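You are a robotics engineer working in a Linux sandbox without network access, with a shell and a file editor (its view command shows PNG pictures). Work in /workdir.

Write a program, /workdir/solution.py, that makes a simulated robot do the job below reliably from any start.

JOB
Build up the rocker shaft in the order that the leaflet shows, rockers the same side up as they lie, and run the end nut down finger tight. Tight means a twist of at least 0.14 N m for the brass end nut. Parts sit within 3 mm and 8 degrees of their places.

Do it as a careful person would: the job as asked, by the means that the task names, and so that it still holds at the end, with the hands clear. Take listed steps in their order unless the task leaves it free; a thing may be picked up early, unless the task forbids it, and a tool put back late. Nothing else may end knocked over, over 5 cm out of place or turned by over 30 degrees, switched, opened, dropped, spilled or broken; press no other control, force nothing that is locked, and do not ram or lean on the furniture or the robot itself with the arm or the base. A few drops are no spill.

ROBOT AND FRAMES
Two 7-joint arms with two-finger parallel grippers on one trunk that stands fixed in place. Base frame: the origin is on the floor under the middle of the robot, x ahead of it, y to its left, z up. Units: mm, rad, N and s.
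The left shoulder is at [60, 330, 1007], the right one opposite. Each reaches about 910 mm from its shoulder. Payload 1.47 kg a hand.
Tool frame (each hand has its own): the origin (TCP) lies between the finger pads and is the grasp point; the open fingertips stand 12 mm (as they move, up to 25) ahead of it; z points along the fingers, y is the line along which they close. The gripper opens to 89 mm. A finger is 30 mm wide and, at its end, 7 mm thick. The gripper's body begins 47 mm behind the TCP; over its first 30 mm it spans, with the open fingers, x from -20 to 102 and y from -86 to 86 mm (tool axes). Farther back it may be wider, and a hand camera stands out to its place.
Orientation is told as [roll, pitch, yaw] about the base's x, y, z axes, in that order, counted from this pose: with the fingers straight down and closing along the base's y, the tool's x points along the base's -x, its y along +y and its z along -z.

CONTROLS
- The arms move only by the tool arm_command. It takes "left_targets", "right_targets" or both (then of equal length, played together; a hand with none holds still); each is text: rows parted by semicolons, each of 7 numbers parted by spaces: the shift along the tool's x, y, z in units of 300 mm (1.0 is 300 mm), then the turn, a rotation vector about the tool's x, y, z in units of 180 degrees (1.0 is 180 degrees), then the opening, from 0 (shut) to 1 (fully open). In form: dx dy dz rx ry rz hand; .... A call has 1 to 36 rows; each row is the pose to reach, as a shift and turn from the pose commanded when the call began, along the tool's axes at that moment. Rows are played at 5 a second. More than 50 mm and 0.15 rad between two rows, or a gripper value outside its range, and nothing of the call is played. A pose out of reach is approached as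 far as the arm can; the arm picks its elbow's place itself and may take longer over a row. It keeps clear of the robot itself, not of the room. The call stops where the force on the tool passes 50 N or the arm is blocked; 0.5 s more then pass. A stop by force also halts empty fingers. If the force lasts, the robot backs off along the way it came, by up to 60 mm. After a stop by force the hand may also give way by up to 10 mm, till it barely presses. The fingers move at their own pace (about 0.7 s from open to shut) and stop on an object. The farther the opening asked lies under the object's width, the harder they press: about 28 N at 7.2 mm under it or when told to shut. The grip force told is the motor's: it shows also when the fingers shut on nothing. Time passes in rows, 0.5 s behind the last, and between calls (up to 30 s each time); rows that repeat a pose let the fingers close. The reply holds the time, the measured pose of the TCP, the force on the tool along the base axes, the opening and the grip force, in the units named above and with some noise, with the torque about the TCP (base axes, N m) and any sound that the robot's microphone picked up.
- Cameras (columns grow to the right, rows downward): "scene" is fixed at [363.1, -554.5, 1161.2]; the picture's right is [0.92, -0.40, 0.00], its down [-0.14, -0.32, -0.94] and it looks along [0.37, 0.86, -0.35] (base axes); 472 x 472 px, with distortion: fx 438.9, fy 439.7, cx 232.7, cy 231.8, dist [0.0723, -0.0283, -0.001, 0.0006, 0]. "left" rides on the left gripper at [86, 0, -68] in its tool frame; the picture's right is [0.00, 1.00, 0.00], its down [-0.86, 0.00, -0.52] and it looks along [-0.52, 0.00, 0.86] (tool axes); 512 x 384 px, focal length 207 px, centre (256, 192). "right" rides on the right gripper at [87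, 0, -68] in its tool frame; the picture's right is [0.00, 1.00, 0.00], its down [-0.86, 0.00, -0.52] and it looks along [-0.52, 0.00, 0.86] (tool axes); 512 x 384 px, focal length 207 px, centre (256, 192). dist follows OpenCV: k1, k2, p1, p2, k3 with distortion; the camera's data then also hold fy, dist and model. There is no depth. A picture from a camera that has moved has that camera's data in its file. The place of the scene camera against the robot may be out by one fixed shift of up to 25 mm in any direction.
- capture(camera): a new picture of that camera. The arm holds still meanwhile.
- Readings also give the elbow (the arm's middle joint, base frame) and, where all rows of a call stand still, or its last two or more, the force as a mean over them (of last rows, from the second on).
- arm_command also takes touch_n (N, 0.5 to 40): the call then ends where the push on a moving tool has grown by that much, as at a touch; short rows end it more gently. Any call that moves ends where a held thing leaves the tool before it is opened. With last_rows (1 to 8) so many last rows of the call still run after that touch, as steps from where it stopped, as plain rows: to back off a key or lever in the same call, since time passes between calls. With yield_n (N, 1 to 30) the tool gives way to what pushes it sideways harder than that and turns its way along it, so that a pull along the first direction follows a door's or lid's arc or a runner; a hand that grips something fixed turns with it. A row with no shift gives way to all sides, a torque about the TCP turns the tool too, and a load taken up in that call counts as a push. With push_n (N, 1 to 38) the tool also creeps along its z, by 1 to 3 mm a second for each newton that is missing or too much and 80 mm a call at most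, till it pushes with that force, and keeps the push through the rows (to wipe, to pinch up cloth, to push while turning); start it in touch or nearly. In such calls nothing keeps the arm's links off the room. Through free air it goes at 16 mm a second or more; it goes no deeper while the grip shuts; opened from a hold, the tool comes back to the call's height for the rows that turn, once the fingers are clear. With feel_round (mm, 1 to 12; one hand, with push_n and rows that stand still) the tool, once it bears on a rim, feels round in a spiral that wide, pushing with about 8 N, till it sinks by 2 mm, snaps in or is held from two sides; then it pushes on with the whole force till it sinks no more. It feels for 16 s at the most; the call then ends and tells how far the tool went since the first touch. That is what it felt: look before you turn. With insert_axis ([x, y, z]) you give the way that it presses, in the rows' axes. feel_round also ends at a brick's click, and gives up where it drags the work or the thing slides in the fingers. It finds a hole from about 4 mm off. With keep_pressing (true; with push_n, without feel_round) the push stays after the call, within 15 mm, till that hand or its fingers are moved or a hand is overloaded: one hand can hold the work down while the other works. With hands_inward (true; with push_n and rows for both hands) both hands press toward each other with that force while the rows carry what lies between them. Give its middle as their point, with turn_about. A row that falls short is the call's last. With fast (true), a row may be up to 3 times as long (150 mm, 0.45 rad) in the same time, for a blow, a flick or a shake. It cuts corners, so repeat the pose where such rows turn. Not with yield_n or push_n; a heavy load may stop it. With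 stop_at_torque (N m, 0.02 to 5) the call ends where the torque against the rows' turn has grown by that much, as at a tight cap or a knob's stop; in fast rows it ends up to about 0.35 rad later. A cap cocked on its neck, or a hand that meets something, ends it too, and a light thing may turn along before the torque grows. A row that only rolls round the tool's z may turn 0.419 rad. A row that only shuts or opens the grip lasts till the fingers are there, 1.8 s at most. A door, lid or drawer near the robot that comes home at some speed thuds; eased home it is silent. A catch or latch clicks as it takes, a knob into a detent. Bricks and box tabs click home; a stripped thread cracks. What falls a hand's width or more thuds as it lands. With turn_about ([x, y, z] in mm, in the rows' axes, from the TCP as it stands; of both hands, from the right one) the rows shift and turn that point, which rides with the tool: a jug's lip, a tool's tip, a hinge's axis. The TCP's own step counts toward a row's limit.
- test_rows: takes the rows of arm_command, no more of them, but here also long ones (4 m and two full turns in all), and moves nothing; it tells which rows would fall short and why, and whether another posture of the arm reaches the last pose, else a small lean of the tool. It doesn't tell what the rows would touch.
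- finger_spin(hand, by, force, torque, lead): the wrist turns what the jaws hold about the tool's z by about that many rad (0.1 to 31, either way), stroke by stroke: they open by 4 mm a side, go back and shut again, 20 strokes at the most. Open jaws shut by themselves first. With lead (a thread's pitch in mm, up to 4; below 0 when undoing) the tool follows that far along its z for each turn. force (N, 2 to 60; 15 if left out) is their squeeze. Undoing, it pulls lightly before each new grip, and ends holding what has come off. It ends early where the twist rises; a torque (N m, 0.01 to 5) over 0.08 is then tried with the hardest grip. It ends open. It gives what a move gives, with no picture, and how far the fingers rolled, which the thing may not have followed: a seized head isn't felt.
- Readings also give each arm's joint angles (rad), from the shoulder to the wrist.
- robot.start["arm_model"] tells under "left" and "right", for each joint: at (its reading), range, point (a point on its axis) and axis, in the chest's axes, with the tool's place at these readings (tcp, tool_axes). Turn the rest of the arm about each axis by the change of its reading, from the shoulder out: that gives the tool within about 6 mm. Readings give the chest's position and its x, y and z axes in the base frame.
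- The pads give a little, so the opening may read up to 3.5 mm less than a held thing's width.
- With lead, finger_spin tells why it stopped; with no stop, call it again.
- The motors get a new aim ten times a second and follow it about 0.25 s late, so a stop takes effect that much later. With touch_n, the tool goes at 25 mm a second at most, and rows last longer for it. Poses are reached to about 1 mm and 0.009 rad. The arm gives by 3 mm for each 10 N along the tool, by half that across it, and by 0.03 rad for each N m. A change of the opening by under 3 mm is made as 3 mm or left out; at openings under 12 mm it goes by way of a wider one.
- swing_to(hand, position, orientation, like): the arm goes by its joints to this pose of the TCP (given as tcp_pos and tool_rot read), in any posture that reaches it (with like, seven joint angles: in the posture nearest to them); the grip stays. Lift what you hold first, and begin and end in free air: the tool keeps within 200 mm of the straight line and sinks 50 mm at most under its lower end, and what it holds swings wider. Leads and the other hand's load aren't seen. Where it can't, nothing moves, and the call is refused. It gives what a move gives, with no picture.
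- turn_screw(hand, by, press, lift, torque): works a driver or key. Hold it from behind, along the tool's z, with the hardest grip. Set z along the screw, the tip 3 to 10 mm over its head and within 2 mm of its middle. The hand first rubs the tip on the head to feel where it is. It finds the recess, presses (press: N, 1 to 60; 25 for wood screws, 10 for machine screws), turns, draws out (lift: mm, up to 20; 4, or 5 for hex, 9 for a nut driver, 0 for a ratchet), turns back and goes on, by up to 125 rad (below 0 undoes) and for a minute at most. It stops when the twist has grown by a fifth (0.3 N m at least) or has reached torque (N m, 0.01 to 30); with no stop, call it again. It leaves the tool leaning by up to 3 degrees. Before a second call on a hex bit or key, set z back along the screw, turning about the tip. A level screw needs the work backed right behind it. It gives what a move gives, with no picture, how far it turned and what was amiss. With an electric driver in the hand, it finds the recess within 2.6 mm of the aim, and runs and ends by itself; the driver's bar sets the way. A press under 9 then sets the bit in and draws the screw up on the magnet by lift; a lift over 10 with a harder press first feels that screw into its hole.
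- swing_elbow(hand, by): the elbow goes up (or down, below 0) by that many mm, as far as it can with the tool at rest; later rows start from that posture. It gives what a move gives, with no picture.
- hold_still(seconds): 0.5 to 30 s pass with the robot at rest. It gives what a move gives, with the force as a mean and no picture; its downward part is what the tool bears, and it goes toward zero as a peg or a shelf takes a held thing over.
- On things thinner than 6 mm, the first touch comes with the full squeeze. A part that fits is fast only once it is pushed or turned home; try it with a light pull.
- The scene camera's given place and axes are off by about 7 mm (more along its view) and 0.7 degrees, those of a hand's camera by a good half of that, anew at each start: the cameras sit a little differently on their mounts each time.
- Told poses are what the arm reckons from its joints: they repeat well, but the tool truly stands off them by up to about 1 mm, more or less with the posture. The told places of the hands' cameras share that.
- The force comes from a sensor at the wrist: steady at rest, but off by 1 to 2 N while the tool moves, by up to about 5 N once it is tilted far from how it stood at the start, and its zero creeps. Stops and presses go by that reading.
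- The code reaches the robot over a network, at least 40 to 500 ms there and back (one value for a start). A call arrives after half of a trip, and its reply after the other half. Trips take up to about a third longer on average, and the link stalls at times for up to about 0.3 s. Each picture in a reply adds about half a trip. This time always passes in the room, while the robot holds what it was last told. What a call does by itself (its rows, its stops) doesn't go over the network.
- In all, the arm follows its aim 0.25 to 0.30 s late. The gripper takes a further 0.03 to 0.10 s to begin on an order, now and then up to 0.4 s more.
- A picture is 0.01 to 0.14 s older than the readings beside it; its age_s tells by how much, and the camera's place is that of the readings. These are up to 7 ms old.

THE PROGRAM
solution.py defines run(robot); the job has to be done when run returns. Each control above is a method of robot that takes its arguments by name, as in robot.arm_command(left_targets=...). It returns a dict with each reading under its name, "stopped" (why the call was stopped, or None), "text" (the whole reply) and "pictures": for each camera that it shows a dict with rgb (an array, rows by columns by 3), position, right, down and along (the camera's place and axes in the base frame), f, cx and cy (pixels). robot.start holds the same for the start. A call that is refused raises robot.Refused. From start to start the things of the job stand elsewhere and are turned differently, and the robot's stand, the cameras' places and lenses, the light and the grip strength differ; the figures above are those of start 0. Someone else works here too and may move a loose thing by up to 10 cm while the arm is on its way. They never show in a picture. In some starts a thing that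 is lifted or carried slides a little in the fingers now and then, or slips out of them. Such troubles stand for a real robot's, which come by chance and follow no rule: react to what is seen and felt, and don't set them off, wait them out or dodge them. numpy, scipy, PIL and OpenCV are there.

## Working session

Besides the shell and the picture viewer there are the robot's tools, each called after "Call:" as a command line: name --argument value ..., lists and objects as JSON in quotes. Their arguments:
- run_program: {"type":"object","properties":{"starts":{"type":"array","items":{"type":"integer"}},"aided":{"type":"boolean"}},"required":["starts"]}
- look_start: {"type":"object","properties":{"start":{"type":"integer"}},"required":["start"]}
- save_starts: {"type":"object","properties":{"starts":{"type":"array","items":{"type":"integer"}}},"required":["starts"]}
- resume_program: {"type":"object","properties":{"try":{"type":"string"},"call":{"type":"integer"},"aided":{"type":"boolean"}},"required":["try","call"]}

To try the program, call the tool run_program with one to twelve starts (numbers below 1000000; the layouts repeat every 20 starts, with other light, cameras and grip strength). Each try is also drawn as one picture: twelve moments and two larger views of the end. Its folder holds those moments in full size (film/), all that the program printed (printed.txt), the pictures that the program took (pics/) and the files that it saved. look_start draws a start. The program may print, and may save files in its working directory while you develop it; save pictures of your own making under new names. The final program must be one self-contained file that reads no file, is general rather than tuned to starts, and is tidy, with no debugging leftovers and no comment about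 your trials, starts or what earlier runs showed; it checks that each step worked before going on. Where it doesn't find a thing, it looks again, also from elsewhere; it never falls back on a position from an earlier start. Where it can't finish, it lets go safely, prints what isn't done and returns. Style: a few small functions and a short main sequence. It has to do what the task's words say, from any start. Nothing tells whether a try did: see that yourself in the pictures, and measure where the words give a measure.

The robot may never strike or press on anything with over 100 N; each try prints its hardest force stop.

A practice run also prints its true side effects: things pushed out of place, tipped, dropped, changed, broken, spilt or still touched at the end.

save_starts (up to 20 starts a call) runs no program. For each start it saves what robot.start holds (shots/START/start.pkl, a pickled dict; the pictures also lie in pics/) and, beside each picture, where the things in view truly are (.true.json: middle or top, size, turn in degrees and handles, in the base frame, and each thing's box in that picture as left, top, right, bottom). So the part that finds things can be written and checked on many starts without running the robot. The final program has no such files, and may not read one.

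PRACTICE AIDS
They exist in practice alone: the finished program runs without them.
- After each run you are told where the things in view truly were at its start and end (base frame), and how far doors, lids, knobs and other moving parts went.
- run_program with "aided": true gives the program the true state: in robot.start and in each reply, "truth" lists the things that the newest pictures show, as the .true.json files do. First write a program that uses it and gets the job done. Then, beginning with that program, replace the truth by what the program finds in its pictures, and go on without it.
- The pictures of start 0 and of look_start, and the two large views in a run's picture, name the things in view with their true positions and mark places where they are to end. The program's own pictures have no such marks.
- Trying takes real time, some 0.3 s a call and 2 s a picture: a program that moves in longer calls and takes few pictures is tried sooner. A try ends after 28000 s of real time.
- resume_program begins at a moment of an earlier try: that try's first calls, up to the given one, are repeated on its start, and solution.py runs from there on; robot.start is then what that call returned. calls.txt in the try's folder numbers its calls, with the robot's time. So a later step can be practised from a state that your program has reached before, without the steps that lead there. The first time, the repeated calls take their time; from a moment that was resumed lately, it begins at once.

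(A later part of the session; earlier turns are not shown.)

Call:
run_program --starts '[108,109,110,111,112,113,114,115,116,117]'

```text
start 108: the program ran to its end; ended at 712 s after 315 calls; force stops 0; side effects: none; picture: runs/040_start108/film.png
truly, at the start (base frame, mm): black exhaust rocker middle [692.0, 405.0, 760.0], turned -82.0 degrees; alloy pedestal middle [700.0, 304.0, 762.0], turned -86.0 degrees; blue inlet rocker middle [767.0, -110.0, 760.0], turned -85.0 degrees; yellow spacer spring middle [620.0, -20.0, 767.0], turned -90.0 degrees; black exhaust rocker middle [621.0, 410.0, 760.0], turned -96.0 degrees; alloy pedestal middle [780.0, 311.0, 762.0], turned -95.0 degrees; blue inlet rocker middle [691.0, -105.0, 760.0], turned -98.0 degrees; yellow spacer spring middle [690.0, -20.0, 767.0], turned -90.0 degrees; black exhaust rocker middle [766.0, 410.0, 760.0], turned -94.0 degrees; alloy pedestal middle [620.0, 305.0, 762.0], turned -90.0 degrees; blue inlet rocker middle [622.0, -110.0, 760.0], turned -86.0 degrees; bronze thrust collar middle [765.0, -10.0, 757.0], turned -90.0 degrees; brass end nut middle [645.0, 45.0, 758.0], turned -90.0 degrees; rocker shaft stand middle [685.0, 160.0, 884.0], turned -90.0 degrees
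truly, at the end (base frame, mm): black exhaust rocker middle [686.0, 156.0, 868.0], turned -91.0 degrees; alloy pedestal middle [674.0, 160.0, 886.0], turned -90.0 degrees; blue inlet rocker middle [686.0, 156.0, 986.0], turned -90.0 degrees; yellow spacer spring middle [685.0, 160.0, 845.0], turned -90.0 degrees; black exhaust rocker middle [686.0, 156.0, 786.0], turned -90.0 degrees; alloy pedestal middle [674.0, 160.0, 968.0], turned -90.0 degrees; blue inlet rocker middle [686.0, 155.0, 904.0], turned -91.0 degrees; yellow spacer spring middle [684.0, 160.0, 927.0], turned -91.0 degrees; black exhaust rocker middle [685.0, 155.0, 950.0], turned -91.0 degrees; alloy pedestal middle [675.0, 160.0, 804.0], turned -90.0 degrees; blue inlet rocker middle [686.0, 155.0, 822.0], turned -90.0 degrees; bronze thrust collar middle [684.0, 160.0, 999.0], turned -89.0 degrees; brass end nut middle [685.0, 160.0, 1012.0], turned -145.0 degrees; rocker shaft stand middle [685.0, 160.0, 884.0], turned -90.0 degrees
The rocker shaft is built up and its nut is tight.

start 109: the program ran to its end; ended at 842 s after 324 calls; force stops 0; side effects: none; picture: runs/040_start109/film.png
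truly, at the start (base frame, mm): black exhaust rocker middle [692.0, 405.0, 760.0], turned -82.0 degrees; alloy pedestal middle [700.0, 304.0, 762.0], turned -86.0 degrees; blue inlet rocker middle [767.0, -110.0, 760.0], turned -85.0 degrees; yellow spacer spring middle [620.0, -20.0, 767.0], turned -90.0 degrees; black exhaust rocker middle [621.0, 410.0, 760.0], turned -96.0 degrees; alloy pedestal middle [780.0, 311.0, 762.0], turned -95.0 degrees; blue inlet rocker middle [691.0, -105.0, 760.0], turned -98.0 degrees; yellow spacer spring middle [690.0, -20.0, 767.0], turned -90.0 degrees; black exhaust rocker middle [766.0, 410.0, 760.0], turned -94.0 degrees; alloy pedestal middle [620.0, 305.0, 762.0], turned -90.0 degrees; blue inlet rocker middle [622.0, -110.0, 760.0], turned -86.0 degrees; bronze thrust collar middle [765.0, -10.0, 757.0], turned -90.0 degrees; brass end nut middle [645.0, 45.0, 758.0], turned -90.0 degrees; rocker shaft stand middle [685.0, 160.0, 884.0], turned -90.0 degrees
truly, at the end (base frame, mm): black exhaust rocker middle [686.0, 155.0, 868.0], turned -91.0 degrees; alloy pedestal middle [676.0, 160.0, 886.0], turned -89.0 degrees; blue inlet rocker middle [687.0, 155.0, 986.0], turned -92.0 degrees; yellow spacer spring middle [686.0, 159.0, 845.0], turned -91.0 degrees; black exhaust rocker middle [687.0, 156.0, 786.0], turned -91.0 degrees; alloy pedestal middle [676.0, 160.0, 968.0], turned -90.0 degrees; blue inlet rocker middle [687.0, 155.0, 904.0], turned -90.0 degrees; yellow spacer spring middle [686.0, 159.0, 927.0], turned -90.0 degrees; black exhaust rocker middle [687.0, 155.0, 950.0], turned -92.0 degrees; alloy pedestal middle [676.0, 160.0, 804.0], turned -89.0 degrees; blue inlet rocker middle [687.0, 155.0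, 822.0], turned -92.0 degrees; bronze thrust collar middle [686.0, 159.0, 999.0], turned -90.0 degrees; brass end nut middle [686.0, 160.0, 1012.0], turned -87.0 degrees; rocker shaft stand middle [686.0, 160.0, 884.0], turned -90.0 degrees
the pedestal did not come between the fingers; trying again
The rocker shaft is built up and its nut is tight.

start 110: the program ran to its end; ended at 782 s after 343 calls; force stops 0; side effects: none; picture: runs/040_start110/film.png
truly, at the start (base frame, mm): black exhaust rocker middle [692.0, 405.0, 760.0], turned -82.0 degrees; alloy pedestal middle [700.0, 304.0, 762.0], turned -86.0 degrees; blue inlet rocker middle [767.0, -110.0, 760.0], turned -85.0 degrees; yellow spacer spring middle [620.0, -20.0, 767.0], turned -90.0 degrees; black exhaust rocker middle [621.0, 410.0, 760.0], turned -96.0 degrees; alloy pedestal middle [780.0, 311.0, 762.0], turned -95.0 degrees; blue inlet rocker middle [691.0, -105.0, 760.0], turned -98.0 degrees; yellow spacer spring middle [690.0, -20.0, 767.0], turned -90.0 degrees; black exhaust rocker middle [766.0, 410.0, 760.0], turned -94.0 degrees; alloy pedestal middle [620.0, 305.0, 762.0], turned -90.0 degrees; blue inlet rocker middle [622.0, -110.0, 760.0], turned -86.0 degrees; bronze thrust collar middle [765.0, -10.0, 757.0], turned -90.0 degrees; brass end nut middle [645.0, 45.0, 758.0], turned -90.0 degrees; rocker shaft stand middle [685.0, 160.0, 884.0], turned -90.0 degrees; rocker job board middle [735.0, 160.0, 752.0], turned -90.0 degrees
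truly, at the end (base frame, mm): black exhaust rocker middle [687.0, 156.0, 868.0], turned -91.0 degrees; alloy pedestal middle [676.0, 160.0, 886.0], turned -89.0 degrees; blue inlet rocker middle [687.0, 155.0, 986.0], turned -87.0 degrees; yellow spacer spring middle [685.0, 159.0, 845.0], turned -90.0 degrees; black exhaust rocker middle [687.0, 155.0, 786.0], turned -91.0 degrees; alloy pedestal middle [676.0, 159.0, 968.0], turned -89.0 degrees; blue inlet rocker middle [687.0, 155.0, 904.0], turned -91.0 degrees; yellow spacer spring middle [685.0, 159.0, 927.0], turned -90.0 degrees; black exhaust rocker middle [687.0, 155.0, 950.0], turned -90.0 degrees; alloy pedestal middle [676.0, 160.0, 804.0], turned -90.0 degrees; blue inlet rocker middle [687.0, 155.0, 822.0], turned -90.0 degrees; bronze thrust collar middle [686.0, 160.0, 999.0], turned -90.0 degrees; brass end nut middle [685.0, 160.0, 1012.0], turned -87.0 degrees; rocker shaft stand middle [686.0, 160.0, 884.0], turned -90.0 degrees
the blue rocker did not come between the fingers; trying again
the blue rocker slipped in the fingers; trying again
The rocker shaft is built up and its nut is tight.

start 111: the program ran to its end; ended at 719 s after 314 calls; force stops 0; side effects: none; picture: runs/040_start111/film.png
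truly, at the start (base frame, mm): black exhaust rocker middle [692.0, 405.0, 760.0], turned -82.0 degrees; alloy pedestal middle [700.0, 304.0, 762.0], turned -86.0 degrees; blue inlet rocker middle [767.0, -110.0, 760.0], turned -85.0 degrees; yellow spacer spring middle [620.0, -20.0, 767.0], turned -90.0 degrees; black exhaust rocker middle [621.0, 410.0, 760.0], turned -96.0 degrees; alloy pedestal middle [780.0, 311.0, 762.0], turned -95.0 degrees; blue inlet rocker middle [691.0, -105.0, 760.0], turned -98.0 degrees; yellow spacer spring middle [690.0, -20.0, 767.0], turned -90.0 degrees; black exhaust rocker middle [766.0, 410.0, 760.0], turned -94.0 degrees; alloy pedestal middle [620.0, 305.0, 762.0], turned -90.0 degrees; blue inlet rocker middle [622.0, -110.0, 760.0], turned -86.0 degrees; bronze thrust collar middle [765.0, -10.0, 757.0], turned -90.0 degrees; brass end nut middle [645.0, 45.0, 758.0], turned -90.0 degrees
truly, at the end (base frame, mm): black exhaust rocker middle [687.0, 155.0, 868.0], turned -90.0 degrees; alloy pedestal middle [676.0, 159.0, 886.0], turned -89.0 degrees; blue inlet rocker middle [687.0, 155.0, 986.0], turned -90.0 degrees; yellow spacer spring middle [686.0, 159.0, 845.0], turned -90.0 degrees; black exhaust rocker middle [686.0, 156.0, 786.0], turned -90.0 degrees; alloy pedestal middle [676.0, 159.0, 968.0], turned -89.0 degrees; blue inlet rocker middle [687.0, 155.0, 904.0], turned -91.0 degrees; yellow spacer spring middle [686.0, 159.0, 927.0], turned -90.0 degrees; black exhaust rocker middle [687.0, 155.0, 950.0], turned -91.0 degrees; alloy pedestal middle [676.0, 159.0, 804.0], turned -89.0 degrees; blue inlet rocker middle [687.0, 155.0, 822.0], turned -90.0 degrees; bronze thrust collar middle [686.0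, 160.0, 999.0], turned -90.0 degrees; brass end nut middle [685.0, 160.0, 1012.0], turned -86.0 degrees; rocker shaft stand middle [685.0, 160.0, 884.0], turned -90.0 degrees
The rocker shaft is built up and its nut is tight.

start 112: the program ran to its end; ended at 842 s after 342 calls; force stops 0; side effects: none; picture: runs/040_start112/film.png
truly, at the start (base frame, mm): black exhaust rocker middle [692.0, 405.0, 760.0], turned -82.0 degrees; alloy pedestal middle [700.0, 304.0, 762.0], turned -86.0 degrees; blue inlet rocker middle [767.0, -110.0, 760.0], turned -85.0 degrees; yellow spacer spring middle [620.0, -20.0, 767.0], turned -90.0 degrees; black exhaust rocker middle [621.0, 410.0, 760.0], turned -96.0 degrees; alloy pedestal middle [780.0, 311.0, 762.0], turned -95.0 degrees; blue inlet rocker middle [691.0, -105.0, 760.0], turned -98.0 degrees; yellow spacer spring middle [690.0, -20.0, 767.0], turned -90.0 degrees; black exhaust rocker middle [766.0, 410.0, 760.0], turned -94.0 degrees; alloy pedestal middle [620.0, 305.0, 762.0], turned -90.0 degrees; blue inlet rocker middle [622.0, -110.0, 760.0], turned -86.0 degrees; bronze thrust collar middle [765.0, -10.0, 757.0], turned -90.0 degrees; brass end nut middle [645.0, 45.0, 758.0], turned -90.0 degrees; rocker shaft stand middle [685.0, 160.0, 884.0], turned -90.0 degrees
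truly, at the end (base frame, mm): black exhaust rocker middle [686.0, 156.0, 868.0], turned -91.0 degrees; alloy pedestal middle [676.0, 160.0, 886.0], turned -90.0 degrees; blue inlet rocker middle [687.0, 155.0, 986.0], turned -91.0 degrees; yellow spacer spring middle [685.0, 159.0, 845.0], turned -90.0 degrees; black exhaust rocker middle [687.0, 155.0, 786.0], turned -90.0 degrees; alloy pedestal middle [676.0, 159.0, 968.0], turned -89.0 degrees; blue inlet rocker middle [687.0, 155.0, 904.0], turned -90.0 degrees; yellow spacer spring middle [685.0, 159.0, 927.0], turned -90.0 degrees; black exhaust rocker middle [687.0, 155.0, 950.0], turned -91.0 degrees; alloy pedestal middle [676.0, 159.0, 804.0], turned -89.0 degrees; blue inlet rocker middle [687.0, 155.0, 822.0], turned -91.0 degrees; bronze thrust collar middle [686.0, 159.0, 999.0], turned -90.0 degrees; brass end nut middle [685.0, 160.0, 1012.0], turned -87.0 degrees; rocker shaft stand middle [685.0, 160.0, 884.0], turned -90.0 degrees
the black rocker did not come between the fingers; trying again
The rocker shaft is built up and its nut is tight.

start 113: the program ran to its end; ended at 820 s after 347 calls; force stops 0; side effects: none; picture: runs/040_start113/film.png
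truly, at the start (base frame, mm): black exhaust rocker middle [692.0, 405.0, 760.0], turned -82.0 degrees; alloy pedestal middle [700.0, 304.0, 762.0], turned -86.0 degrees; blue inlet rocker middle [767.0, -110.0, 760.0], turned -85.0 degrees; yellow spacer spring middle [620.0, -20.0, 767.0], turned -90.0 degrees; black exhaust rocker middle [621.0, 410.0, 760.0], turned -96.0 degrees; alloy pedestal middle [780.0, 311.0, 762.0], turned -95.0 degrees; blue inlet rocker middle [691.0, -105.0, 760.0], turned -98.0 degrees; yellow spacer spring middle [690.0, -20.0, 767.0], turned -90.0 degrees; black exhaust rocker middle [766.0, 410.0, 760.0], turned -94.0 degrees; alloy pedestal middle [620.0, 305.0, 762.0], turned -90.0 degrees; blue inlet rocker middle [622.0, -110.0, 760.0], turned -86.0 degrees; bronze thrust collar middle [765.0, -10.0, 757.0], turned -90.0 degrees; brass end nut middle [645.0, 45.0, 758.0], turned -90.0 degrees
truly, at the end (base frame, mm): black exhaust rocker middle [686.0, 155.0, 868.0], turned -90.0 degrees; alloy pedestal middle [675.0, 159.0, 886.0], turned -88.0 degrees; blue inlet rocker middle [686.0, 154.0, 986.0], turned -95.0 degrees; yellow spacer spring middle [684.0, 159.0, 845.0], turned -90.0 degrees; black exhaust rocker middle [686.0, 155.0, 786.0], turned -90.0 degrees; alloy pedestal middle [675.0, 159.0, 968.0], turned -90.0 degrees; blue inlet rocker middle [686.0, 155.0, 904.0], turned -90.0 degrees; yellow spacer spring middle [685.0, 159.0, 927.0], turned -91.0 degrees; black exhaust rocker middle [686.0, 155.0, 950.0], turned -90.0 degrees; alloy pedestal middle [675.0, 159.0, 804.0], turned -90.0 degrees; blue inlet rocker middle [686.0, 154.0, 822.0], turned -93.0 degrees; bronze thrust collar middle [685.0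, 159.0, 999.0], turned -92.0 degrees; brass end nut middle [685.0, 159.0, 1012.0], turned -89.0 degrees; rocker shaft stand middle [685.0, 159.0, 884.0], turned -90.0 degrees
the pedestal slipped in the fingers; trying again
The rocker shaft is built up and its nut is tight.

start 114: the program ran to its end; ended at 788 s after 333 calls; force stops 0; side effects: none; picture: runs/040_start114/film.png
truly, at the start (base frame, mm): black exhaust rocker middle [692.0, 405.0, 760.0], turned -82.0 degrees; alloy pedestal middle [700.0, 304.0, 762.0], turned -86.0 degrees; blue inlet rocker middle [767.0, -110.0, 760.0], turned -85.0 degrees; yellow spacer spring middle [620.0, -20.0, 767.0], turned -90.0 degrees; black exhaust rocker middle [621.0, 410.0, 760.0], turned -96.0 degrees; alloy pedestal middle [780.0, 311.0, 762.0], turned -95.0 degrees; blue inlet rocker middle [691.0, -105.0, 760.0], turned -98.0 degrees; yellow spacer spring middle [690.0, -20.0, 767.0], turned -90.0 degrees; black exhaust rocker middle [766.0, 410.0, 760.0], turned -94.0 degrees; alloy pedestal middle [620.0, 305.0, 762.0], turned -90.0 degrees; blue inlet rocker middle [622.0, -110.0, 760.0], turned -86.0 degrees; bronze thrust collar middle [765.0, -10.0, 757.0], turned -90.0 degrees; brass end nut middle [645.0, 45.0, 758.0], turned -90.0 degrees
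truly, at the end (base frame, mm): black exhaust rocker middle [687.0, 155.0, 868.0], turned -91.0 degrees; alloy pedestal middle [676.0, 160.0, 886.0], turned -89.0 degrees; blue inlet rocker middle [687.0, 155.0, 986.0], turned -91.0 degrees; yellow spacer spring middle [685.0, 159.0, 845.0], turned -90.0 degrees; black exhaust rocker middle [687.0, 155.0, 786.0], turned -93.0 degrees; alloy pedestal middle [676.0, 159.0, 968.0], turned -89.0 degrees; blue inlet rocker middle [687.0, 155.0, 904.0], turned -91.0 degrees; yellow spacer spring middle [685.0, 159.0, 927.0], turned -90.0 degrees; black exhaust rocker middle [687.0, 155.0, 950.0], turned -91.0 degrees; alloy pedestal middle [676.0, 159.0, 804.0], turned -90.0 degrees; blue inlet rocker middle [687.0, 155.0, 822.0], turned -93.0 degrees; bronze thrust collar middle [685.0, 160.0, 999.0], turned -94.0 degrees; brass end nut middle [685.0, 160.0, 1012.0], turned -87.0 degrees; rocker shaft stand middle [685.0, 160.0, 884.0], turned -90.0 degrees
the pedestal slipped in the fingers; trying again
The rocker shaft is built up and its nut is tight.

start 115: the program ran to its end; ended at 801 s after 349 calls; force stops 0; side effects: none; picture: runs/040_start115/film.png
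truly, at the start (base frame, mm): black exhaust rocker middle [692.0, 405.0, 760.0], turned -82.0 degrees; alloy pedestal middle [700.0, 304.0, 762.0], turned -86.0 degrees; blue inlet rocker middle [767.0, -110.0, 760.0], turned -85.0 degrees; yellow spacer spring middle [620.0, -20.0, 767.0], turned -90.0 degrees; black exhaust rocker middle [621.0, 410.0, 760.0], turned -96.0 degrees; alloy pedestal middle [780.0, 311.0, 762.0], turned -95.0 degrees; blue inlet rocker middle [691.0, -105.0, 760.0], turned -98.0 degrees; yellow spacer spring middle [690.0, -20.0, 767.0], turned -90.0 degrees; black exhaust rocker middle [766.0, 410.0, 760.0], turned -94.0 degrees; alloy pedestal middle [620.0, 305.0, 762.0], turned -90.0 degrees; blue inlet rocker middle [622.0, -110.0, 760.0], turned -86.0 degrees; bronze thrust collar middle [765.0, -10.0, 757.0], turned -90.0 degrees; brass end nut middle [645.0, 45.0, 758.0], turned -90.0 degrees
truly, at the end (base frame, mm): black exhaust rocker middle [686.0, 156.0, 868.0], turned -91.0 degrees; alloy pedestal middle [676.0, 160.0, 886.0], turned -90.0 degrees; blue inlet rocker middle [686.0, 155.0, 986.0], turned -91.0 degrees; yellow spacer spring middle [685.0, 160.0, 845.0], turned -90.0 degrees; black exhaust rocker middle [686.0, 156.0, 786.0], turned -91.0 degrees; alloy pedestal middle [676.0, 160.0, 968.0], turned -90.0 degrees; blue inlet rocker middle [687.0, 156.0, 904.0], turned -91.0 degrees; yellow spacer spring middle [685.0, 159.0, 927.0], turned -90.0 degrees; black exhaust rocker middle [687.0, 155.0, 950.0], turned -91.0 degrees; alloy pedestal middle [676.0, 160.0, 804.0], turned -90.0 degrees; blue inlet rocker middle [687.0, 155.0, 822.0], turned -90.0 degrees; bronze thrust collar middle [685.0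, 160.0, 999.0], turned -90.0 degrees; brass end nut middle [685.0, 160.0, 1012.0], turned -90.0 degrees; rocker shaft stand middle [685.0, 160.0, 884.0], turned -90.0 degrees
the black rocker did not go down the shaft; trying again
The rocker shaft is built up and its nut is tight.

start 116: the program ran to its end; ended at 1167 s after 529 calls; force stops 0; side effects: none; picture: runs/040_start116/film.png
truly, at the start (base frame, mm): black exhaust rocker middle [692.0, 405.0, 760.0], turned -82.0 degrees; alloy pedestal middle [700.0, 304.0, 762.0], turned -86.0 degrees; blue inlet rocker middle [767.0, -110.0, 760.0], turned -85.0 degrees; yellow spacer spring middle [620.0, -20.0, 767.0], turned -90.0 degrees; black exhaust rocker middle [621.0, 410.0, 760.0], turned -96.0 degrees; alloy pedestal middle [780.0, 311.0, 762.0], turned -95.0 degrees; blue inlet rocker middle [691.0, -105.0, 760.0], turned -98.0 degrees; yellow spacer spring middle [690.0, -20.0, 767.0], turned -90.0 degrees; black exhaust rocker middle [766.0, 410.0, 760.0], turned -94.0 degrees; alloy pedestal middle [620.0, 305.0, 762.0], turned -90.0 degrees; blue inlet rocker middle [622.0, -110.0, 760.0], turned -86.0 degrees; bronze thrust collar middle [765.0, -10.0, 757.0], turned -90.0 degrees; brass end nut middle [645.0, 45.0, 758.0], turned -90.0 degrees
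truly, at the end (base frame, mm): black exhaust rocker middle [686.0, 155.0, 868.0], turned -90.0 degrees; alloy pedestal middle [675.0, 159.0, 886.0], turned -89.0 degrees; blue inlet rocker middle [686.0, 155.0, 986.0], turned -90.0 degrees; yellow spacer spring middle [685.0, 160.0, 845.0], turned -90.0 degrees; black exhaust rocker middle [686.0, 155.0, 786.0], turned -90.0 degrees; alloy pedestal middle [675.0, 159.0, 968.0], turned -89.0 degrees; blue inlet rocker middle [686.0, 155.0, 904.0], turned -89.0 degrees; yellow spacer spring middle [684.0, 159.0, 927.0], turned -90.0 degrees; black exhaust rocker middle [686.0, 155.0, 950.0], turned -90.0 degrees; alloy pedestal middle [675.0, 160.0, 804.0], turned -90.0 degrees; blue inlet rocker middle [686.0, 155.0, 822.0], turned -91.0 degrees; bronze thrust collar middle [685.0, 160.0, 999.0], turned -89.0 degrees; brass end nut middle [685.0, 160.0, 1012.0], turned -87.0 degrees; rocker shaft stand middle [685.0, 160.0, 884.0], turned -90.0 degrees
the black rocker slipped in the fingers; trying again
the black rocker, upside down slipped in the fingers; trying again
the black rocker did not come between the fingers; trying again
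the black rocker, pad down is not where it was; trying again
no black rocker was found within reach; trying again
the black rocker, upside down is not where it was; trying again
the black rocker slipped in the fingers; trying again
the blue rocker slipped in the fingers; trying again
The rocker shaft is built up and its nut is tight.

start 117: the program ran to its end; ended at 863 s after 316 calls; force stops 0; side effects: none; picture: runs/040_start117/film.png
truly, at the start (base frame, mm): black exhaust rocker middle [692.0, 405.0, 760.0], turned -82.0 degrees; alloy pedestal middle [700.0, 304.0, 762.0], turned -86.0 degrees; blue inlet rocker middle [767.0, -110.0, 760.0], turned -85.0 degrees; yellow spacer spring middle [620.0, -20.0, 767.0], turned -90.0 degrees; black exhaust rocker middle [621.0, 410.0, 760.0], turned -96.0 degrees; alloy pedestal middle [780.0, 311.0, 762.0], turned -95.0 degrees; blue inlet rocker middle [691.0, -105.0, 760.0], turned -98.0 degrees; yellow spacer spring middle [690.0, -20.0, 767.0], turned -90.0 degrees; black exhaust rocker middle [766.0, 410.0, 760.0], turned -94.0 degrees; alloy pedestal middle [620.0, 305.0, 762.0], turned -90.0 degrees; blue inlet rocker middle [622.0, -110.0, 760.0], turned -86.0 degrees; bronze thrust collar middle [765.0, -10.0, 757.0], turned -90.0 degrees; brass end nut middle [645.0, 45.0, 758.0], turned -90.0 degrees; rocker shaft stand middle [685.0, 160.0, 884.0], turned -90.0 degrees
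truly, at the end (base frame, mm): black exhaust rocker middle [686.0, 156.0, 868.0], turned -91.0 degrees; alloy pedestal middle [675.0, 160.0, 886.0], turned -90.0 degrees; blue inlet rocker middle [686.0, 155.0, 986.0], turned -89.0 degrees; yellow spacer spring middle [684.0, 160.0, 845.0], turned -91.0 degrees; black exhaust rocker middle [686.0, 155.0, 786.0], turned -91.0 degrees; alloy pedestal middle [675.0, 160.0, 968.0], turned -89.0 degrees; blue inlet rocker middle [686.0, 155.0, 904.0], turned -89.0 degrees; yellow spacer spring middle [684.0, 159.0, 927.0], turned -90.0 degrees; black exhaust rocker middle [686.0, 155.0, 950.0], turned -90.0 degrees; alloy pedestal middle [675.0, 159.0, 804.0], turned -88.0 degrees; blue inlet rocker middle [686.0, 155.0, 822.0], turned -90.0 degrees; bronze thrust collar middle [685.0, 159.0, 999.0], turned -90.0 degrees; brass end nut middle [685.0, 160.0, 1012.0], turned -88.0 degrees; rocker shaft stand middle [685.0, 160.0, 884.0], turned -90.0 degrees
The rocker shaft is built up and its nut is tight.
```

View /workdir/runs/040_start116/film.png

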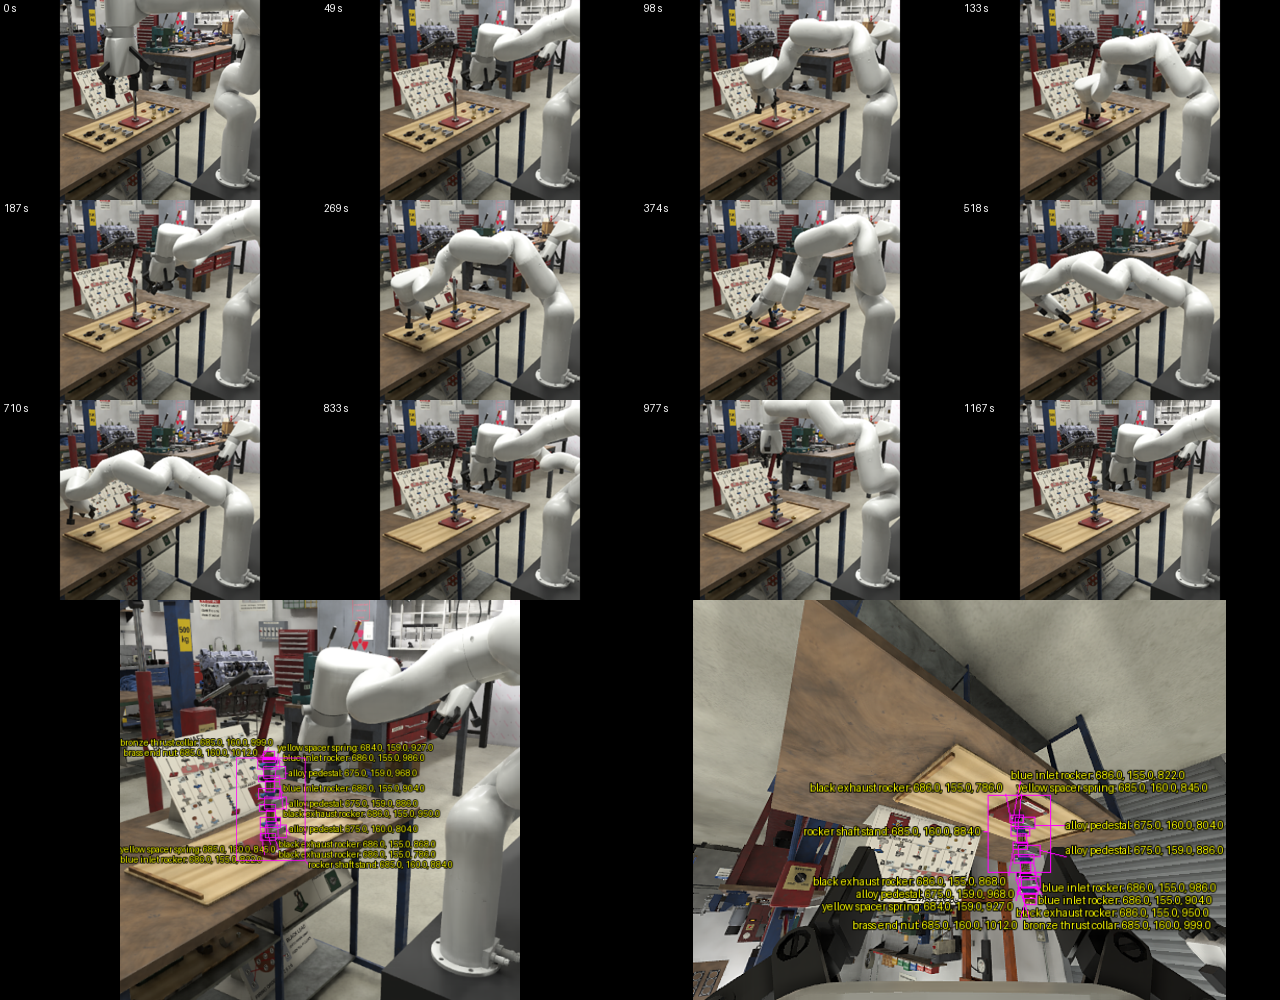

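```bash
cd /workdir; ls runs/040_start116 runs/040_start116/film; ls runs/040_start116/pics | tail -8; ls runs/040_start116/pics | wc -l; tail -12 runs/040_start116/calls.txt
```

```text
runs/040_start116:
calls.txt
film
film.png
pics
printed.txt
solution.py

runs/040_start116/film:
00_0s.png
01_49s.png
02_98s.png
03_133s.png
04_187s.png
05_269s.png
06_374s.png
07_518s.png
08_710s.png
09_833s.png
10_977s.png
11_1167s.png
551_left.json
551_left.png
557_left.json
557_left.png
564_left.json
564_left.png
581_left.json
581_left.png
198
515 1032.1 s finger_spin
516 1033.7 s arm_command
517 1072.6 s finger_spin
518 1073.5 s arm_command
519 1112.0 s finger_spin
520 1112.9 s arm_command
521 1158.9 s finger_spin
522 1159.8 s arm_command
523 1161.8 s arm_command
524 1162.0 s capture
525 1163.0 s arm_command
526 1166.6 s swing_to
```

Call:
run_program --starts '[118,119,120,121,122,123,124,125,126,127]'

```text
start 118: the program ran to its end; ended at 710 s after 330 calls; force stops 0; side effects: none; picture: runs/041_start118/film.png
truly, at the start (base frame, mm): black exhaust rocker middle [692.0, 405.0, 760.0], turned -82.0 degrees; alloy pedestal middle [700.0, 304.0, 762.0], turned -86.0 degrees; blue inlet rocker middle [767.0, -110.0, 760.0], turned -85.0 degrees; yellow spacer spring middle [620.0, -20.0, 767.0], turned -90.0 degrees; black exhaust rocker middle [621.0, 410.0, 760.0], turned -96.0 degrees; alloy pedestal middle [780.0, 311.0, 762.0], turned -95.0 degrees; blue inlet rocker middle [691.0, -105.0, 760.0], turned -98.0 degrees; yellow spacer spring middle [690.0, -20.0, 767.0], turned -90.0 degrees; black exhaust rocker middle [766.0, 410.0, 760.0], turned -94.0 degrees; alloy pedestal middle [620.0, 305.0, 762.0], turned -90.0 degrees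; blue inlet rocker middle [622.0, -110.0, 760.0], turned -86.0 degrees; bronze thrust collar middle [765.0, -10.0, 757.0], turned -90.0 degrees; brass end nut middle [645.0, 45.0, 758.0], turned -90.0 degrees
truly, at the end (base frame, mm): black exhaust rocker middle [686.0, 155.0, 868.0], turned -90.0 degrees; alloy pedestal middle [675.0, 160.0, 886.0], turned -90.0 degrees; blue inlet rocker middle [686.0, 155.0, 986.0], turned -90.0 degrees; yellow spacer spring middle [685.0, 159.0, 845.0], turned -92.0 degrees; black exhaust rocker middle [686.0, 156.0, 786.0], turned -90.0 degrees; alloy pedestal middle [675.0, 160.0, 968.0], turned -90.0 degrees; blue inlet rocker middle [687.0, 156.0, 904.0], turned -90.0 degrees; yellow spacer spring middle [684.0, 159.0, 927.0], turned -90.0 degrees; black exhaust rocker middle [686.0, 155.0, 950.0], turned -90.0 degrees; alloy pedestal middle [675.0, 159.0, 804.0], turned -90.0 degrees; blue inlet rocker middle [686.0, 155.0, 822.0], turned -90.0 degrees; bronze thrust collar middle [685.0, 160.0, 999.0], turned -89.0 degrees; brass end nut middle [685.0, 160.0, 1012.0], turned -88.0 degrees; rocker shaft stand middle [685.0, 160.0, 884.0], turned -90.0 degrees
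The rocker shaft is built up and its nut is tight.

start 119: the program ran to its end; ended at 819 s after 355 calls; force stops 0; side effects: none; picture: runs/041_start119/film.png
truly, at the start (base frame, mm): black exhaust rocker middle [692.0, 405.0, 760.0], turned -82.0 degrees; alloy pedestal middle [700.0, 304.0, 762.0], turned -86.0 degrees; blue inlet rocker middle [767.0, -110.0, 760.0], turned -85.0 degrees; yellow spacer spring middle [620.0, -20.0, 767.0], turned -90.0 degrees; black exhaust rocker middle [621.0, 410.0, 760.0], turned -96.0 degrees; alloy pedestal middle [780.0, 311.0, 762.0], turned -95.0 degrees; blue inlet rocker middle [691.0, -105.0, 760.0], turned -98.0 degrees; yellow spacer spring middle [690.0, -20.0, 767.0], turned -90.0 degrees; black exhaust rocker middle [766.0, 410.0, 760.0], turned -94.0 degrees; alloy pedestal middle [620.0, 305.0, 762.0], turned -90.0 degrees; blue inlet rocker middle [622.0, -110.0, 760.0], turned -86.0 degrees; bronze thrust collar middle [765.0, -10.0, 757.0], turned -90.0 degrees; brass end nut middle [645.0, 45.0, 758.0], turned -90.0 degrees; rocker shaft stand middle [685.0, 160.0, 884.0], turned -90.0 degrees
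truly, at the end (base frame, mm): black exhaust rocker middle [687.0, 155.0, 868.0], turned -90.0 degrees; alloy pedestal middle [676.0, 159.0, 886.0], turned -90.0 degrees; blue inlet rocker middle [687.0, 155.0, 986.0], turned -89.0 degrees; yellow spacer spring middle [686.0, 159.0, 845.0], turned -90.0 degrees; black exhaust rocker middle [687.0, 155.0, 786.0], turned -90.0 degrees; alloy pedestal middle [676.0, 159.0, 968.0], turned -90.0 degrees; blue inlet rocker middle [687.0, 155.0, 904.0], turned -90.0 degrees; yellow spacer spring middle [686.0, 159.0, 927.0], turned -90.0 degrees; black exhaust rocker middle [687.0, 156.0, 950.0], turned -92.0 degrees; alloy pedestal middle [676.0, 160.0, 804.0], turned -90.0 degrees; blue inlet rocker middle [687.0, 155.0, 822.0], turned -91.0 degrees; bronze thrust collar middle [686.0, 159.0, 999.0], turned -90.0 degrees; brass end nut middle [686.0, 160.0, 1012.0], turned -87.0 degrees; rocker shaft stand middle [686.0, 160.0, 884.0], turned -90.0 degrees
the blue rocker slipped in the fingers; trying again
the blue rocker slipped in the fingers; trying again
The rocker shaft is built up and its nut is tight.

start 120: the program ran to its end; ended at 748 s after 328 calls; force stops 0; side effects: none; picture: runs/041_start120/film.png
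truly, at the start (base frame, mm): black exhaust rocker middle [692.0, 405.0, 760.0], turned -82.0 degrees; alloy pedestal middle [700.0, 304.0, 762.0], turned -86.0 degrees; blue inlet rocker middle [767.0, -110.0, 760.0], turned -85.0 degrees; yellow spacer spring middle [620.0, -20.0, 767.0], turned -90.0 degrees; black exhaust rocker middle [621.0, 410.0, 760.0], turned -96.0 degrees; alloy pedestal middle [780.0, 311.0, 762.0], turned -95.0 degrees; blue inlet rocker middle [691.0, -105.0, 760.0], turned -98.0 degrees; yellow spacer spring middle [690.0, -20.0, 767.0], turned -90.0 degrees; black exhaust rocker middle [766.0, 410.0, 760.0], turned -94.0 degrees; alloy pedestal middle [620.0, 305.0, 762.0], turned -90.0 degrees; blue inlet rocker middle [622.0, -110.0, 760.0], turned -86.0 degrees; bronze thrust collar middle [765.0, -10.0, 757.0], turned -90.0 degrees; brass end nut middle [645.0, 45.0, 758.0], turned -90.0 degrees; rocker shaft stand middle [685.0, 160.0, 884.0], turned -90.0 degrees
truly, at the end (base frame, mm): black exhaust rocker middle [687.0, 156.0, 868.0], turned -90.0 degrees; alloy pedestal middle [676.0, 159.0, 886.0], turned -89.0 degrees; blue inlet rocker middle [687.0, 155.0, 986.0], turned -91.0 degrees; yellow spacer spring middle [685.0, 159.0, 845.0], turned -91.0 degrees; black exhaust rocker middle [687.0, 155.0, 786.0], turned -90.0 degrees; alloy pedestal middle [676.0, 160.0, 968.0], turned -89.0 degrees; blue inlet rocker middle [687.0, 155.0, 904.0], turned -91.0 degrees; yellow spacer spring middle [685.0, 159.0, 927.0], turned -90.0 degrees; black exhaust rocker middle [687.0, 156.0, 950.0], turned -90.0 degrees; alloy pedestal middle [676.0, 160.0, 804.0], turned -89.0 degrees; blue inlet rocker middle [687.0, 155.0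, 822.0], turned -90.0 degrees; bronze thrust collar middle [686.0, 160.0, 999.0], turned -90.0 degrees; brass end nut middle [685.0, 160.0, 1012.0], turned -86.0 degrees; rocker shaft stand middle [685.0, 160.0, 884.0], turned -90.0 degrees
The rocker shaft is built up and its nut is tight.

start 121: the program ran to its end; ended at 1006 s after 374 calls; force stops 0; side effects: none; picture: runs/041_start121/film.png
truly, at the start (base frame, mm): black exhaust rocker middle [692.0, 405.0, 760.0], turned -82.0 degrees; alloy pedestal middle [700.0, 304.0, 762.0], turned -86.0 degrees; blue inlet rocker middle [767.0, -110.0, 760.0], turned -85.0 degrees; yellow spacer spring middle [620.0, -20.0, 767.0], turned -90.0 degrees; black exhaust rocker middle [621.0, 410.0, 760.0], turned -96.0 degrees; alloy pedestal middle [780.0, 311.0, 762.0], turned -95.0 degrees; blue inlet rocker middle [691.0, -105.0, 760.0], turned -98.0 degrees; yellow spacer spring middle [690.0, -20.0, 767.0], turned -90.0 degrees; black exhaust rocker middle [766.0, 410.0, 760.0], turned -94.0 degrees; alloy pedestal middle [620.0, 305.0, 762.0], turned -90.0 degrees; blue inlet rocker middle [622.0, -110.0, 760.0], turned -86.0 degrees; bronze thrust collar middle [765.0, -10.0, 757.0], turned -90.0 degrees; brass end nut middle [645.0, 45.0, 758.0], turned -90.0 degrees
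truly, at the end (base frame, mm): black exhaust rocker middle [686.0, 156.0, 868.0], turned -92.0 degrees; alloy pedestal middle [676.0, 159.0, 886.0], turned -89.0 degrees; blue inlet rocker middle [687.0, 155.0, 986.0], turned -92.0 degrees; yellow spacer spring middle [686.0, 159.0, 845.0], turned -90.0 degrees; black exhaust rocker middle [687.0, 156.0, 786.0], turned -91.0 degrees; alloy pedestal middle [676.0, 160.0, 968.0], turned -89.0 degrees; blue inlet rocker middle [687.0, 156.0, 904.0], turned -89.0 degrees; yellow spacer spring middle [685.0, 160.0, 927.0], turned -92.0 degrees; black exhaust rocker middle [687.0, 155.0, 950.0], turned -92.0 degrees; alloy pedestal middle [676.0, 160.0, 804.0], turned -89.0 degrees; blue inlet rocker middle [687.0, 155.0, 822.0], turned -90.0 degrees; bronze thrust collar middle [685.0, 160.0, 999.0], turned -91.0 degrees; brass end nut middle [685.0, 160.0, 1012.0], turned -86.0 degrees; rocker shaft stand middle [685.0, 160.0, 884.0], turned -90.0 degrees
The rocker shaft is built up and its nut is tight.

start 122: the program ran to its end; ended at 790 s after 326 calls; force stops 0; side effects: none; picture: runs/041_start122/film.png
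truly, at the start (base frame, mm): black exhaust rocker middle [692.0, 405.0, 760.0], turned -82.0 degrees; alloy pedestal middle [700.0, 304.0, 762.0], turned -86.0 degrees; blue inlet rocker middle [767.0, -110.0, 760.0], turned -85.0 degrees; yellow spacer spring middle [620.0, -20.0, 767.0], turned -90.0 degrees; black exhaust rocker middle [621.0, 410.0, 760.0], turned -96.0 degrees; alloy pedestal middle [780.0, 311.0, 762.0], turned -95.0 degrees; blue inlet rocker middle [691.0, -105.0, 760.0], turned -98.0 degrees; yellow spacer spring middle [690.0, -20.0, 767.0], turned -90.0 degrees; black exhaust rocker middle [766.0, 410.0, 760.0], turned -94.0 degrees; alloy pedestal middle [620.0, 305.0, 762.0], turned -90.0 degrees; blue inlet rocker middle [622.0, -110.0, 760.0], turned -86.0 degrees; bronze thrust collar middle [765.0, -10.0, 757.0], turned -90.0 degrees; brass end nut middle [645.0, 45.0, 758.0], turned -90.0 degrees
truly, at the end (base frame, mm): black exhaust rocker middle [686.0, 156.0, 868.0], turned -90.0 degrees; alloy pedestal middle [675.0, 159.0, 886.0], turned -90.0 degrees; blue inlet rocker middle [686.0, 155.0, 986.0], turned -92.0 degrees; yellow spacer spring middle [686.0, 159.0, 845.0], turned -79.0 degrees; black exhaust rocker middle [686.0, 156.0, 786.0], turned -90.0 degrees; alloy pedestal middle [675.0, 160.0, 968.0], turned -89.0 degrees; blue inlet rocker middle [686.0, 155.0, 904.0], turned -92.0 degrees; yellow spacer spring middle [685.0, 160.0, 927.0], turned -89.0 degrees; black exhaust rocker middle [686.0, 155.0, 950.0], turned -91.0 degrees; alloy pedestal middle [675.0, 159.0, 804.0], turned -90.0 degrees; blue inlet rocker middle [687.0, 155.0, 822.0], turned -91.0 degrees; bronze thrust collar middle [685.0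, 160.0, 999.0], turned -92.0 degrees; brass end nut middle [685.0, 160.0, 1012.0], turned -86.0 degrees; rocker shaft stand middle [685.0, 160.0, 884.0], turned -90.0 degrees
the spring did not come between the fingers; trying again
The rocker shaft is built up and its nut is tight.

start 123: the program ran to its end; ended at 849 s after 343 calls; force stops 0; side effects: none; picture: runs/041_start123/film.png
truly, at the start (base frame, mm): black exhaust rocker middle [692.0, 405.0, 760.0], turned -82.0 degrees; alloy pedestal middle [700.0, 304.0, 762.0], turned -86.0 degrees; blue inlet rocker middle [767.0, -110.0, 760.0], turned -85.0 degrees; yellow spacer spring middle [620.0, -20.0, 767.0], turned -90.0 degrees; black exhaust rocker middle [621.0, 410.0, 760.0], turned -96.0 degrees; alloy pedestal middle [780.0, 311.0, 762.0], turned -95.0 degrees; blue inlet rocker middle [691.0, -105.0, 760.0], turned -98.0 degrees; yellow spacer spring middle [690.0, -20.0, 767.0], turned -90.0 degrees; black exhaust rocker middle [766.0, 410.0, 760.0], turned -94.0 degrees; alloy pedestal middle [620.0, 305.0, 762.0], turned -90.0 degrees; blue inlet rocker middle [622.0, -110.0, 760.0], turned -86.0 degrees; bronze thrust collar middle [765.0, -10.0, 757.0], turned -90.0 degrees; brass end nut middle [645.0, 45.0, 758.0], turned -90.0 degrees; rocker shaft stand middle [685.0, 160.0, 884.0], turned -90.0 degrees; rocker job board middle [735.0, 160.0, 752.0], turned -90.0 degrees
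truly, at the end (base frame, mm): black exhaust rocker middle [687.0, 156.0, 868.0], turned -91.0 degrees; alloy pedestal middle [676.0, 160.0, 886.0], turned -90.0 degrees; blue inlet rocker middle [687.0, 156.0, 986.0], turned -91.0 degrees; yellow spacer spring middle [685.0, 159.0, 845.0], turned -91.0 degrees; black exhaust rocker middle [686.0, 156.0, 786.0], turned -91.0 degrees; alloy pedestal middle [676.0, 159.0, 968.0], turned -89.0 degrees; blue inlet rocker middle [687.0, 156.0, 904.0], turned -89.0 degrees; yellow spacer spring middle [685.0, 160.0, 927.0], turned -90.0 degrees; black exhaust rocker middle [686.0, 156.0, 950.0], turned -90.0 degrees; alloy pedestal middle [676.0, 160.0, 804.0], turned -90.0 degrees; blue inlet rocker middle [687.0, 156.0, 822.0], turned -91.0 degrees; bronze thrust collar middle [685.0, 160.0, 999.0], turned -90.0 degrees; brass end nut middle [685.0, 160.0, 1012.0], turned -87.0 degrees; rocker shaft stand middle [685.0, 160.0, 884.0], turned -90.0 degrees
the blue rocker did not come between the fingers; trying again
The rocker shaft is built up and its nut is tight.

start 124: the program ran to its end; ended at 788 s after 310 calls; force stops 0; side effects: none; picture: runs/041_start124/film.png
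truly, at the start (base frame, mm): black exhaust rocker middle [692.0, 405.0, 760.0], turned -82.0 degrees; alloy pedestal middle [700.0, 304.0, 762.0], turned -86.0 degrees; blue inlet rocker middle [767.0, -110.0, 760.0], turned -85.0 degrees; yellow spacer spring middle [620.0, -20.0, 767.0], turned -90.0 degrees; black exhaust rocker middle [621.0, 410.0, 760.0], turned -96.0 degrees; alloy pedestal middle [780.0, 311.0, 762.0], turned -95.0 degrees; blue inlet rocker middle [691.0, -105.0, 760.0], turned -98.0 degrees; yellow spacer spring middle [690.0, -20.0, 767.0], turned -90.0 degrees; black exhaust rocker middle [766.0, 410.0, 760.0], turned -94.0 degrees; alloy pedestal middle [620.0, 305.0, 762.0], turned -90.0 degrees; blue inlet rocker middle [622.0, -110.0, 760.0], turned -86.0 degrees; bronze thrust collar middle [765.0, -10.0, 757.0], turned -90.0 degrees; brass end nut middle [645.0, 45.0, 758.0], turned -90.0 degrees
truly, at the end (base frame, mm): black exhaust rocker middle [686.0, 156.0, 868.0], turned -91.0 degrees; alloy pedestal middle [676.0, 160.0, 886.0], turned -90.0 degrees; blue inlet rocker middle [687.0, 155.0, 986.0], turned -90.0 degrees; yellow spacer spring middle [685.0, 159.0, 845.0], turned -90.0 degrees; black exhaust rocker middle [686.0, 156.0, 786.0], turned -90.0 degrees; alloy pedestal middle [675.0, 160.0, 968.0], turned -90.0 degrees; blue inlet rocker middle [687.0, 156.0, 904.0], turned -91.0 degrees; yellow spacer spring middle [685.0, 159.0, 927.0], turned -90.0 degrees; black exhaust rocker middle [686.0, 156.0, 950.0], turned -90.0 degrees; alloy pedestal middle [675.0, 160.0, 804.0], turned -90.0 degrees; blue inlet rocker middle [686.0, 155.0, 822.0], turned -90.0 degrees; bronze thrust collar middle [685.0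, 160.0, 999.0], turned -90.0 degrees; brass end nut middle [685.0, 160.0, 1012.0], turned -87.0 degrees; rocker shaft stand middle [685.0, 160.0, 884.0], turned -90.0 degrees
The rocker shaft is built up and its nut is tight.

start 125: the program ran to its end; ended at 795 s after 359 calls; force stops 0; side effects: none; picture: runs/041_start125/film.png
truly, at the start (base frame, mm): black exhaust rocker middle [692.0, 405.0, 760.0], turned -82.0 degrees; alloy pedestal middle [700.0, 304.0, 762.0], turned -86.0 degrees; blue inlet rocker middle [767.0, -110.0, 760.0], turned -85.0 degrees; yellow spacer spring middle [620.0, -20.0, 767.0], turned -90.0 degrees; black exhaust rocker middle [621.0, 410.0, 760.0], turned -96.0 degrees; alloy pedestal middle [780.0, 311.0, 762.0], turned -95.0 degrees; blue inlet rocker middle [691.0, -105.0, 760.0], turned -98.0 degrees; yellow spacer spring middle [690.0, -20.0, 767.0], turned -90.0 degrees; black exhaust rocker middle [766.0, 410.0, 760.0], turned -94.0 degrees; alloy pedestal middle [620.0, 305.0, 762.0], turned -90.0 degrees; blue inlet rocker middle [622.0, -110.0, 760.0], turned -86.0 degrees; bronze thrust collar middle [765.0, -10.0, 757.0], turned -90.0 degrees; brass end nut middle [645.0, 45.0, 758.0], turned -90.0 degrees
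truly, at the end (base frame, mm): black exhaust rocker middle [686.0, 155.0, 868.0], turned -89.0 degrees; alloy pedestal middle [675.0, 159.0, 886.0], turned -89.0 degrees; blue inlet rocker middle [686.0, 155.0, 986.0], turned -91.0 degrees; yellow spacer spring middle [685.0, 159.0, 845.0], turned -90.0 degrees; black exhaust rocker middle [686.0, 156.0, 786.0], turned -89.0 degrees; alloy pedestal middle [675.0, 160.0, 968.0], turned -91.0 degrees; blue inlet rocker middle [686.0, 155.0, 904.0], turned -91.0 degrees; yellow spacer spring middle [685.0, 159.0, 927.0], turned -90.0 degrees; black exhaust rocker middle [686.0, 155.0, 950.0], turned -90.0 degrees; alloy pedestal middle [675.0, 159.0, 804.0], turned -90.0 degrees; blue inlet rocker middle [686.0, 155.0, 822.0], turned -91.0 degrees; bronze thrust collar middle [685.0, 159.0, 999.0], turned -90.0 degrees; brass end nut middle [685.0, 160.0, 1012.0], turned -88.0 degrees; rocker shaft stand middle [685.0, 160.0, 884.0], turned -90.0 degrees
the black rocker did not come between the fingers; trying again
The rocker shaft is built up and its nut is tight.

start 126: the program ran to its end; ended at 843 s after 317 calls; force stops 0; side effects: none; picture: runs/041_start126/film.png
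truly, at the start (base frame, mm): black exhaust rocker middle [692.0, 405.0, 760.0], turned -82.0 degrees; alloy pedestal middle [700.0, 304.0, 762.0], turned -86.0 degrees; blue inlet rocker middle [767.0, -110.0, 760.0], turned -85.0 degrees; yellow spacer spring middle [620.0, -20.0, 767.0], turned -90.0 degrees; black exhaust rocker middle [621.0, 410.0, 760.0], turned -96.0 degrees; alloy pedestal middle [780.0, 311.0, 762.0], turned -95.0 degrees; blue inlet rocker middle [691.0, -105.0, 760.0], turned -98.0 degrees; yellow spacer spring middle [690.0, -20.0, 767.0], turned -90.0 degrees; black exhaust rocker middle [766.0, 410.0, 760.0], turned -94.0 degrees; alloy pedestal middle [620.0, 305.0, 762.0], turned -90.0 degrees; blue inlet rocker middle [622.0, -110.0, 760.0], turned -86.0 degrees; bronze thrust collar middle [765.0, -10.0, 757.0], turned -90.0 degrees; brass end nut middle [645.0, 45.0, 758.0], turned -90.0 degrees; rocker shaft stand middle [685.0, 160.0, 884.0], turned -90.0 degrees
truly, at the end (base frame, mm): black exhaust rocker middle [686.0, 155.0, 868.0], turned -90.0 degrees; alloy pedestal middle [675.0, 159.0, 886.0], turned -90.0 degrees; blue inlet rocker middle [686.0, 155.0, 986.0], turned -91.0 degrees; yellow spacer spring middle [684.0, 160.0, 845.0], turned -91.0 degrees; black exhaust rocker middle [686.0, 155.0, 786.0], turned -90.0 degrees; alloy pedestal middle [675.0, 159.0, 968.0], turned -89.0 degrees; blue inlet rocker middle [686.0, 155.0, 904.0], turned -92.0 degrees; yellow spacer spring middle [684.0, 159.0, 927.0], turned -90.0 degrees; black exhaust rocker middle [686.0, 155.0, 950.0], turned -90.0 degrees; alloy pedestal middle [675.0, 160.0, 804.0], turned -90.0 degrees; blue inlet rocker middle [686.0, 155.0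, 822.0], turned -90.0 degrees; bronze thrust collar middle [684.0, 160.0, 999.0], turned -90.0 degrees; brass end nut middle [685.0, 160.0, 1012.0], turned -84.0 degrees; rocker shaft stand middle [685.0, 160.0, 884.0], turned -90.0 degrees
The rocker shaft is built up and its nut is tight.

start 127: the program ran to its end; ended at 786 s after 328 calls; force stops 0; side effects: none; picture: runs/041_start127/film.png
truly, at the start (base frame, mm): black exhaust rocker middle [692.0, 405.0, 760.0], turned -82.0 degrees; alloy pedestal middle [700.0, 304.0, 762.0], turned -86.0 degrees; blue inlet rocker middle [767.0, -110.0, 760.0], turned -85.0 degrees; yellow spacer spring middle [620.0, -20.0, 767.0], turned -90.0 degrees; black exhaust rocker middle [621.0, 410.0, 760.0], turned -96.0 degrees; alloy pedestal middle [780.0, 311.0, 762.0], turned -95.0 degrees; blue inlet rocker middle [691.0, -105.0, 760.0], turned -98.0 degrees; yellow spacer spring middle [690.0, -20.0, 767.0], turned -90.0 degrees; black exhaust rocker middle [766.0, 410.0, 760.0], turned -94.0 degrees; alloy pedestal middle [620.0, 305.0, 762.0], turned -90.0 degrees; blue inlet rocker middle [622.0, -110.0, 760.0], turned -86.0 degrees; bronze thrust collar middle [765.0, -10.0, 757.0], turned -90.0 degrees; brass end nut middle [645.0, 45.0, 758.0], turned -90.0 degrees; rocker shaft stand middle [685.0, 160.0, 884.0], turned -90.0 degrees
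truly, at the end (base frame, mm): black exhaust rocker middle [687.0, 155.0, 868.0], turned -90.0 degrees; alloy pedestal middle [676.0, 159.0, 886.0], turned -90.0 degrees; blue inlet rocker middle [687.0, 155.0, 986.0], turned -92.0 degrees; yellow spacer spring middle [686.0, 159.0, 845.0], turned -90.0 degrees; black exhaust rocker middle [687.0, 156.0, 786.0], turned -91.0 degrees; alloy pedestal middle [676.0, 159.0, 968.0], turned -89.0 degrees; blue inlet rocker middle [687.0, 155.0, 904.0], turned -91.0 degrees; yellow spacer spring middle [686.0, 159.0, 927.0], turned -90.0 degrees; black exhaust rocker middle [687.0, 155.0, 950.0], turned -90.0 degrees; alloy pedestal middle [676.0, 159.0, 804.0], turned -90.0 degrees; blue inlet rocker middle [687.0, 155.0, 822.0], turned -91.0 degrees; bronze thrust collar middle [686.0, 159.0, 999.0], turned -90.0 degrees; brass end nut middle [686.0, 160.0, 1012.0], turned -88.0 degrees; rocker shaft stand middle [686.0, 160.0, 884.0], turned -90.0 degrees
the pedestal did not come between the fingers; trying again
The rocker shaft is built up and its nut is tight.
```

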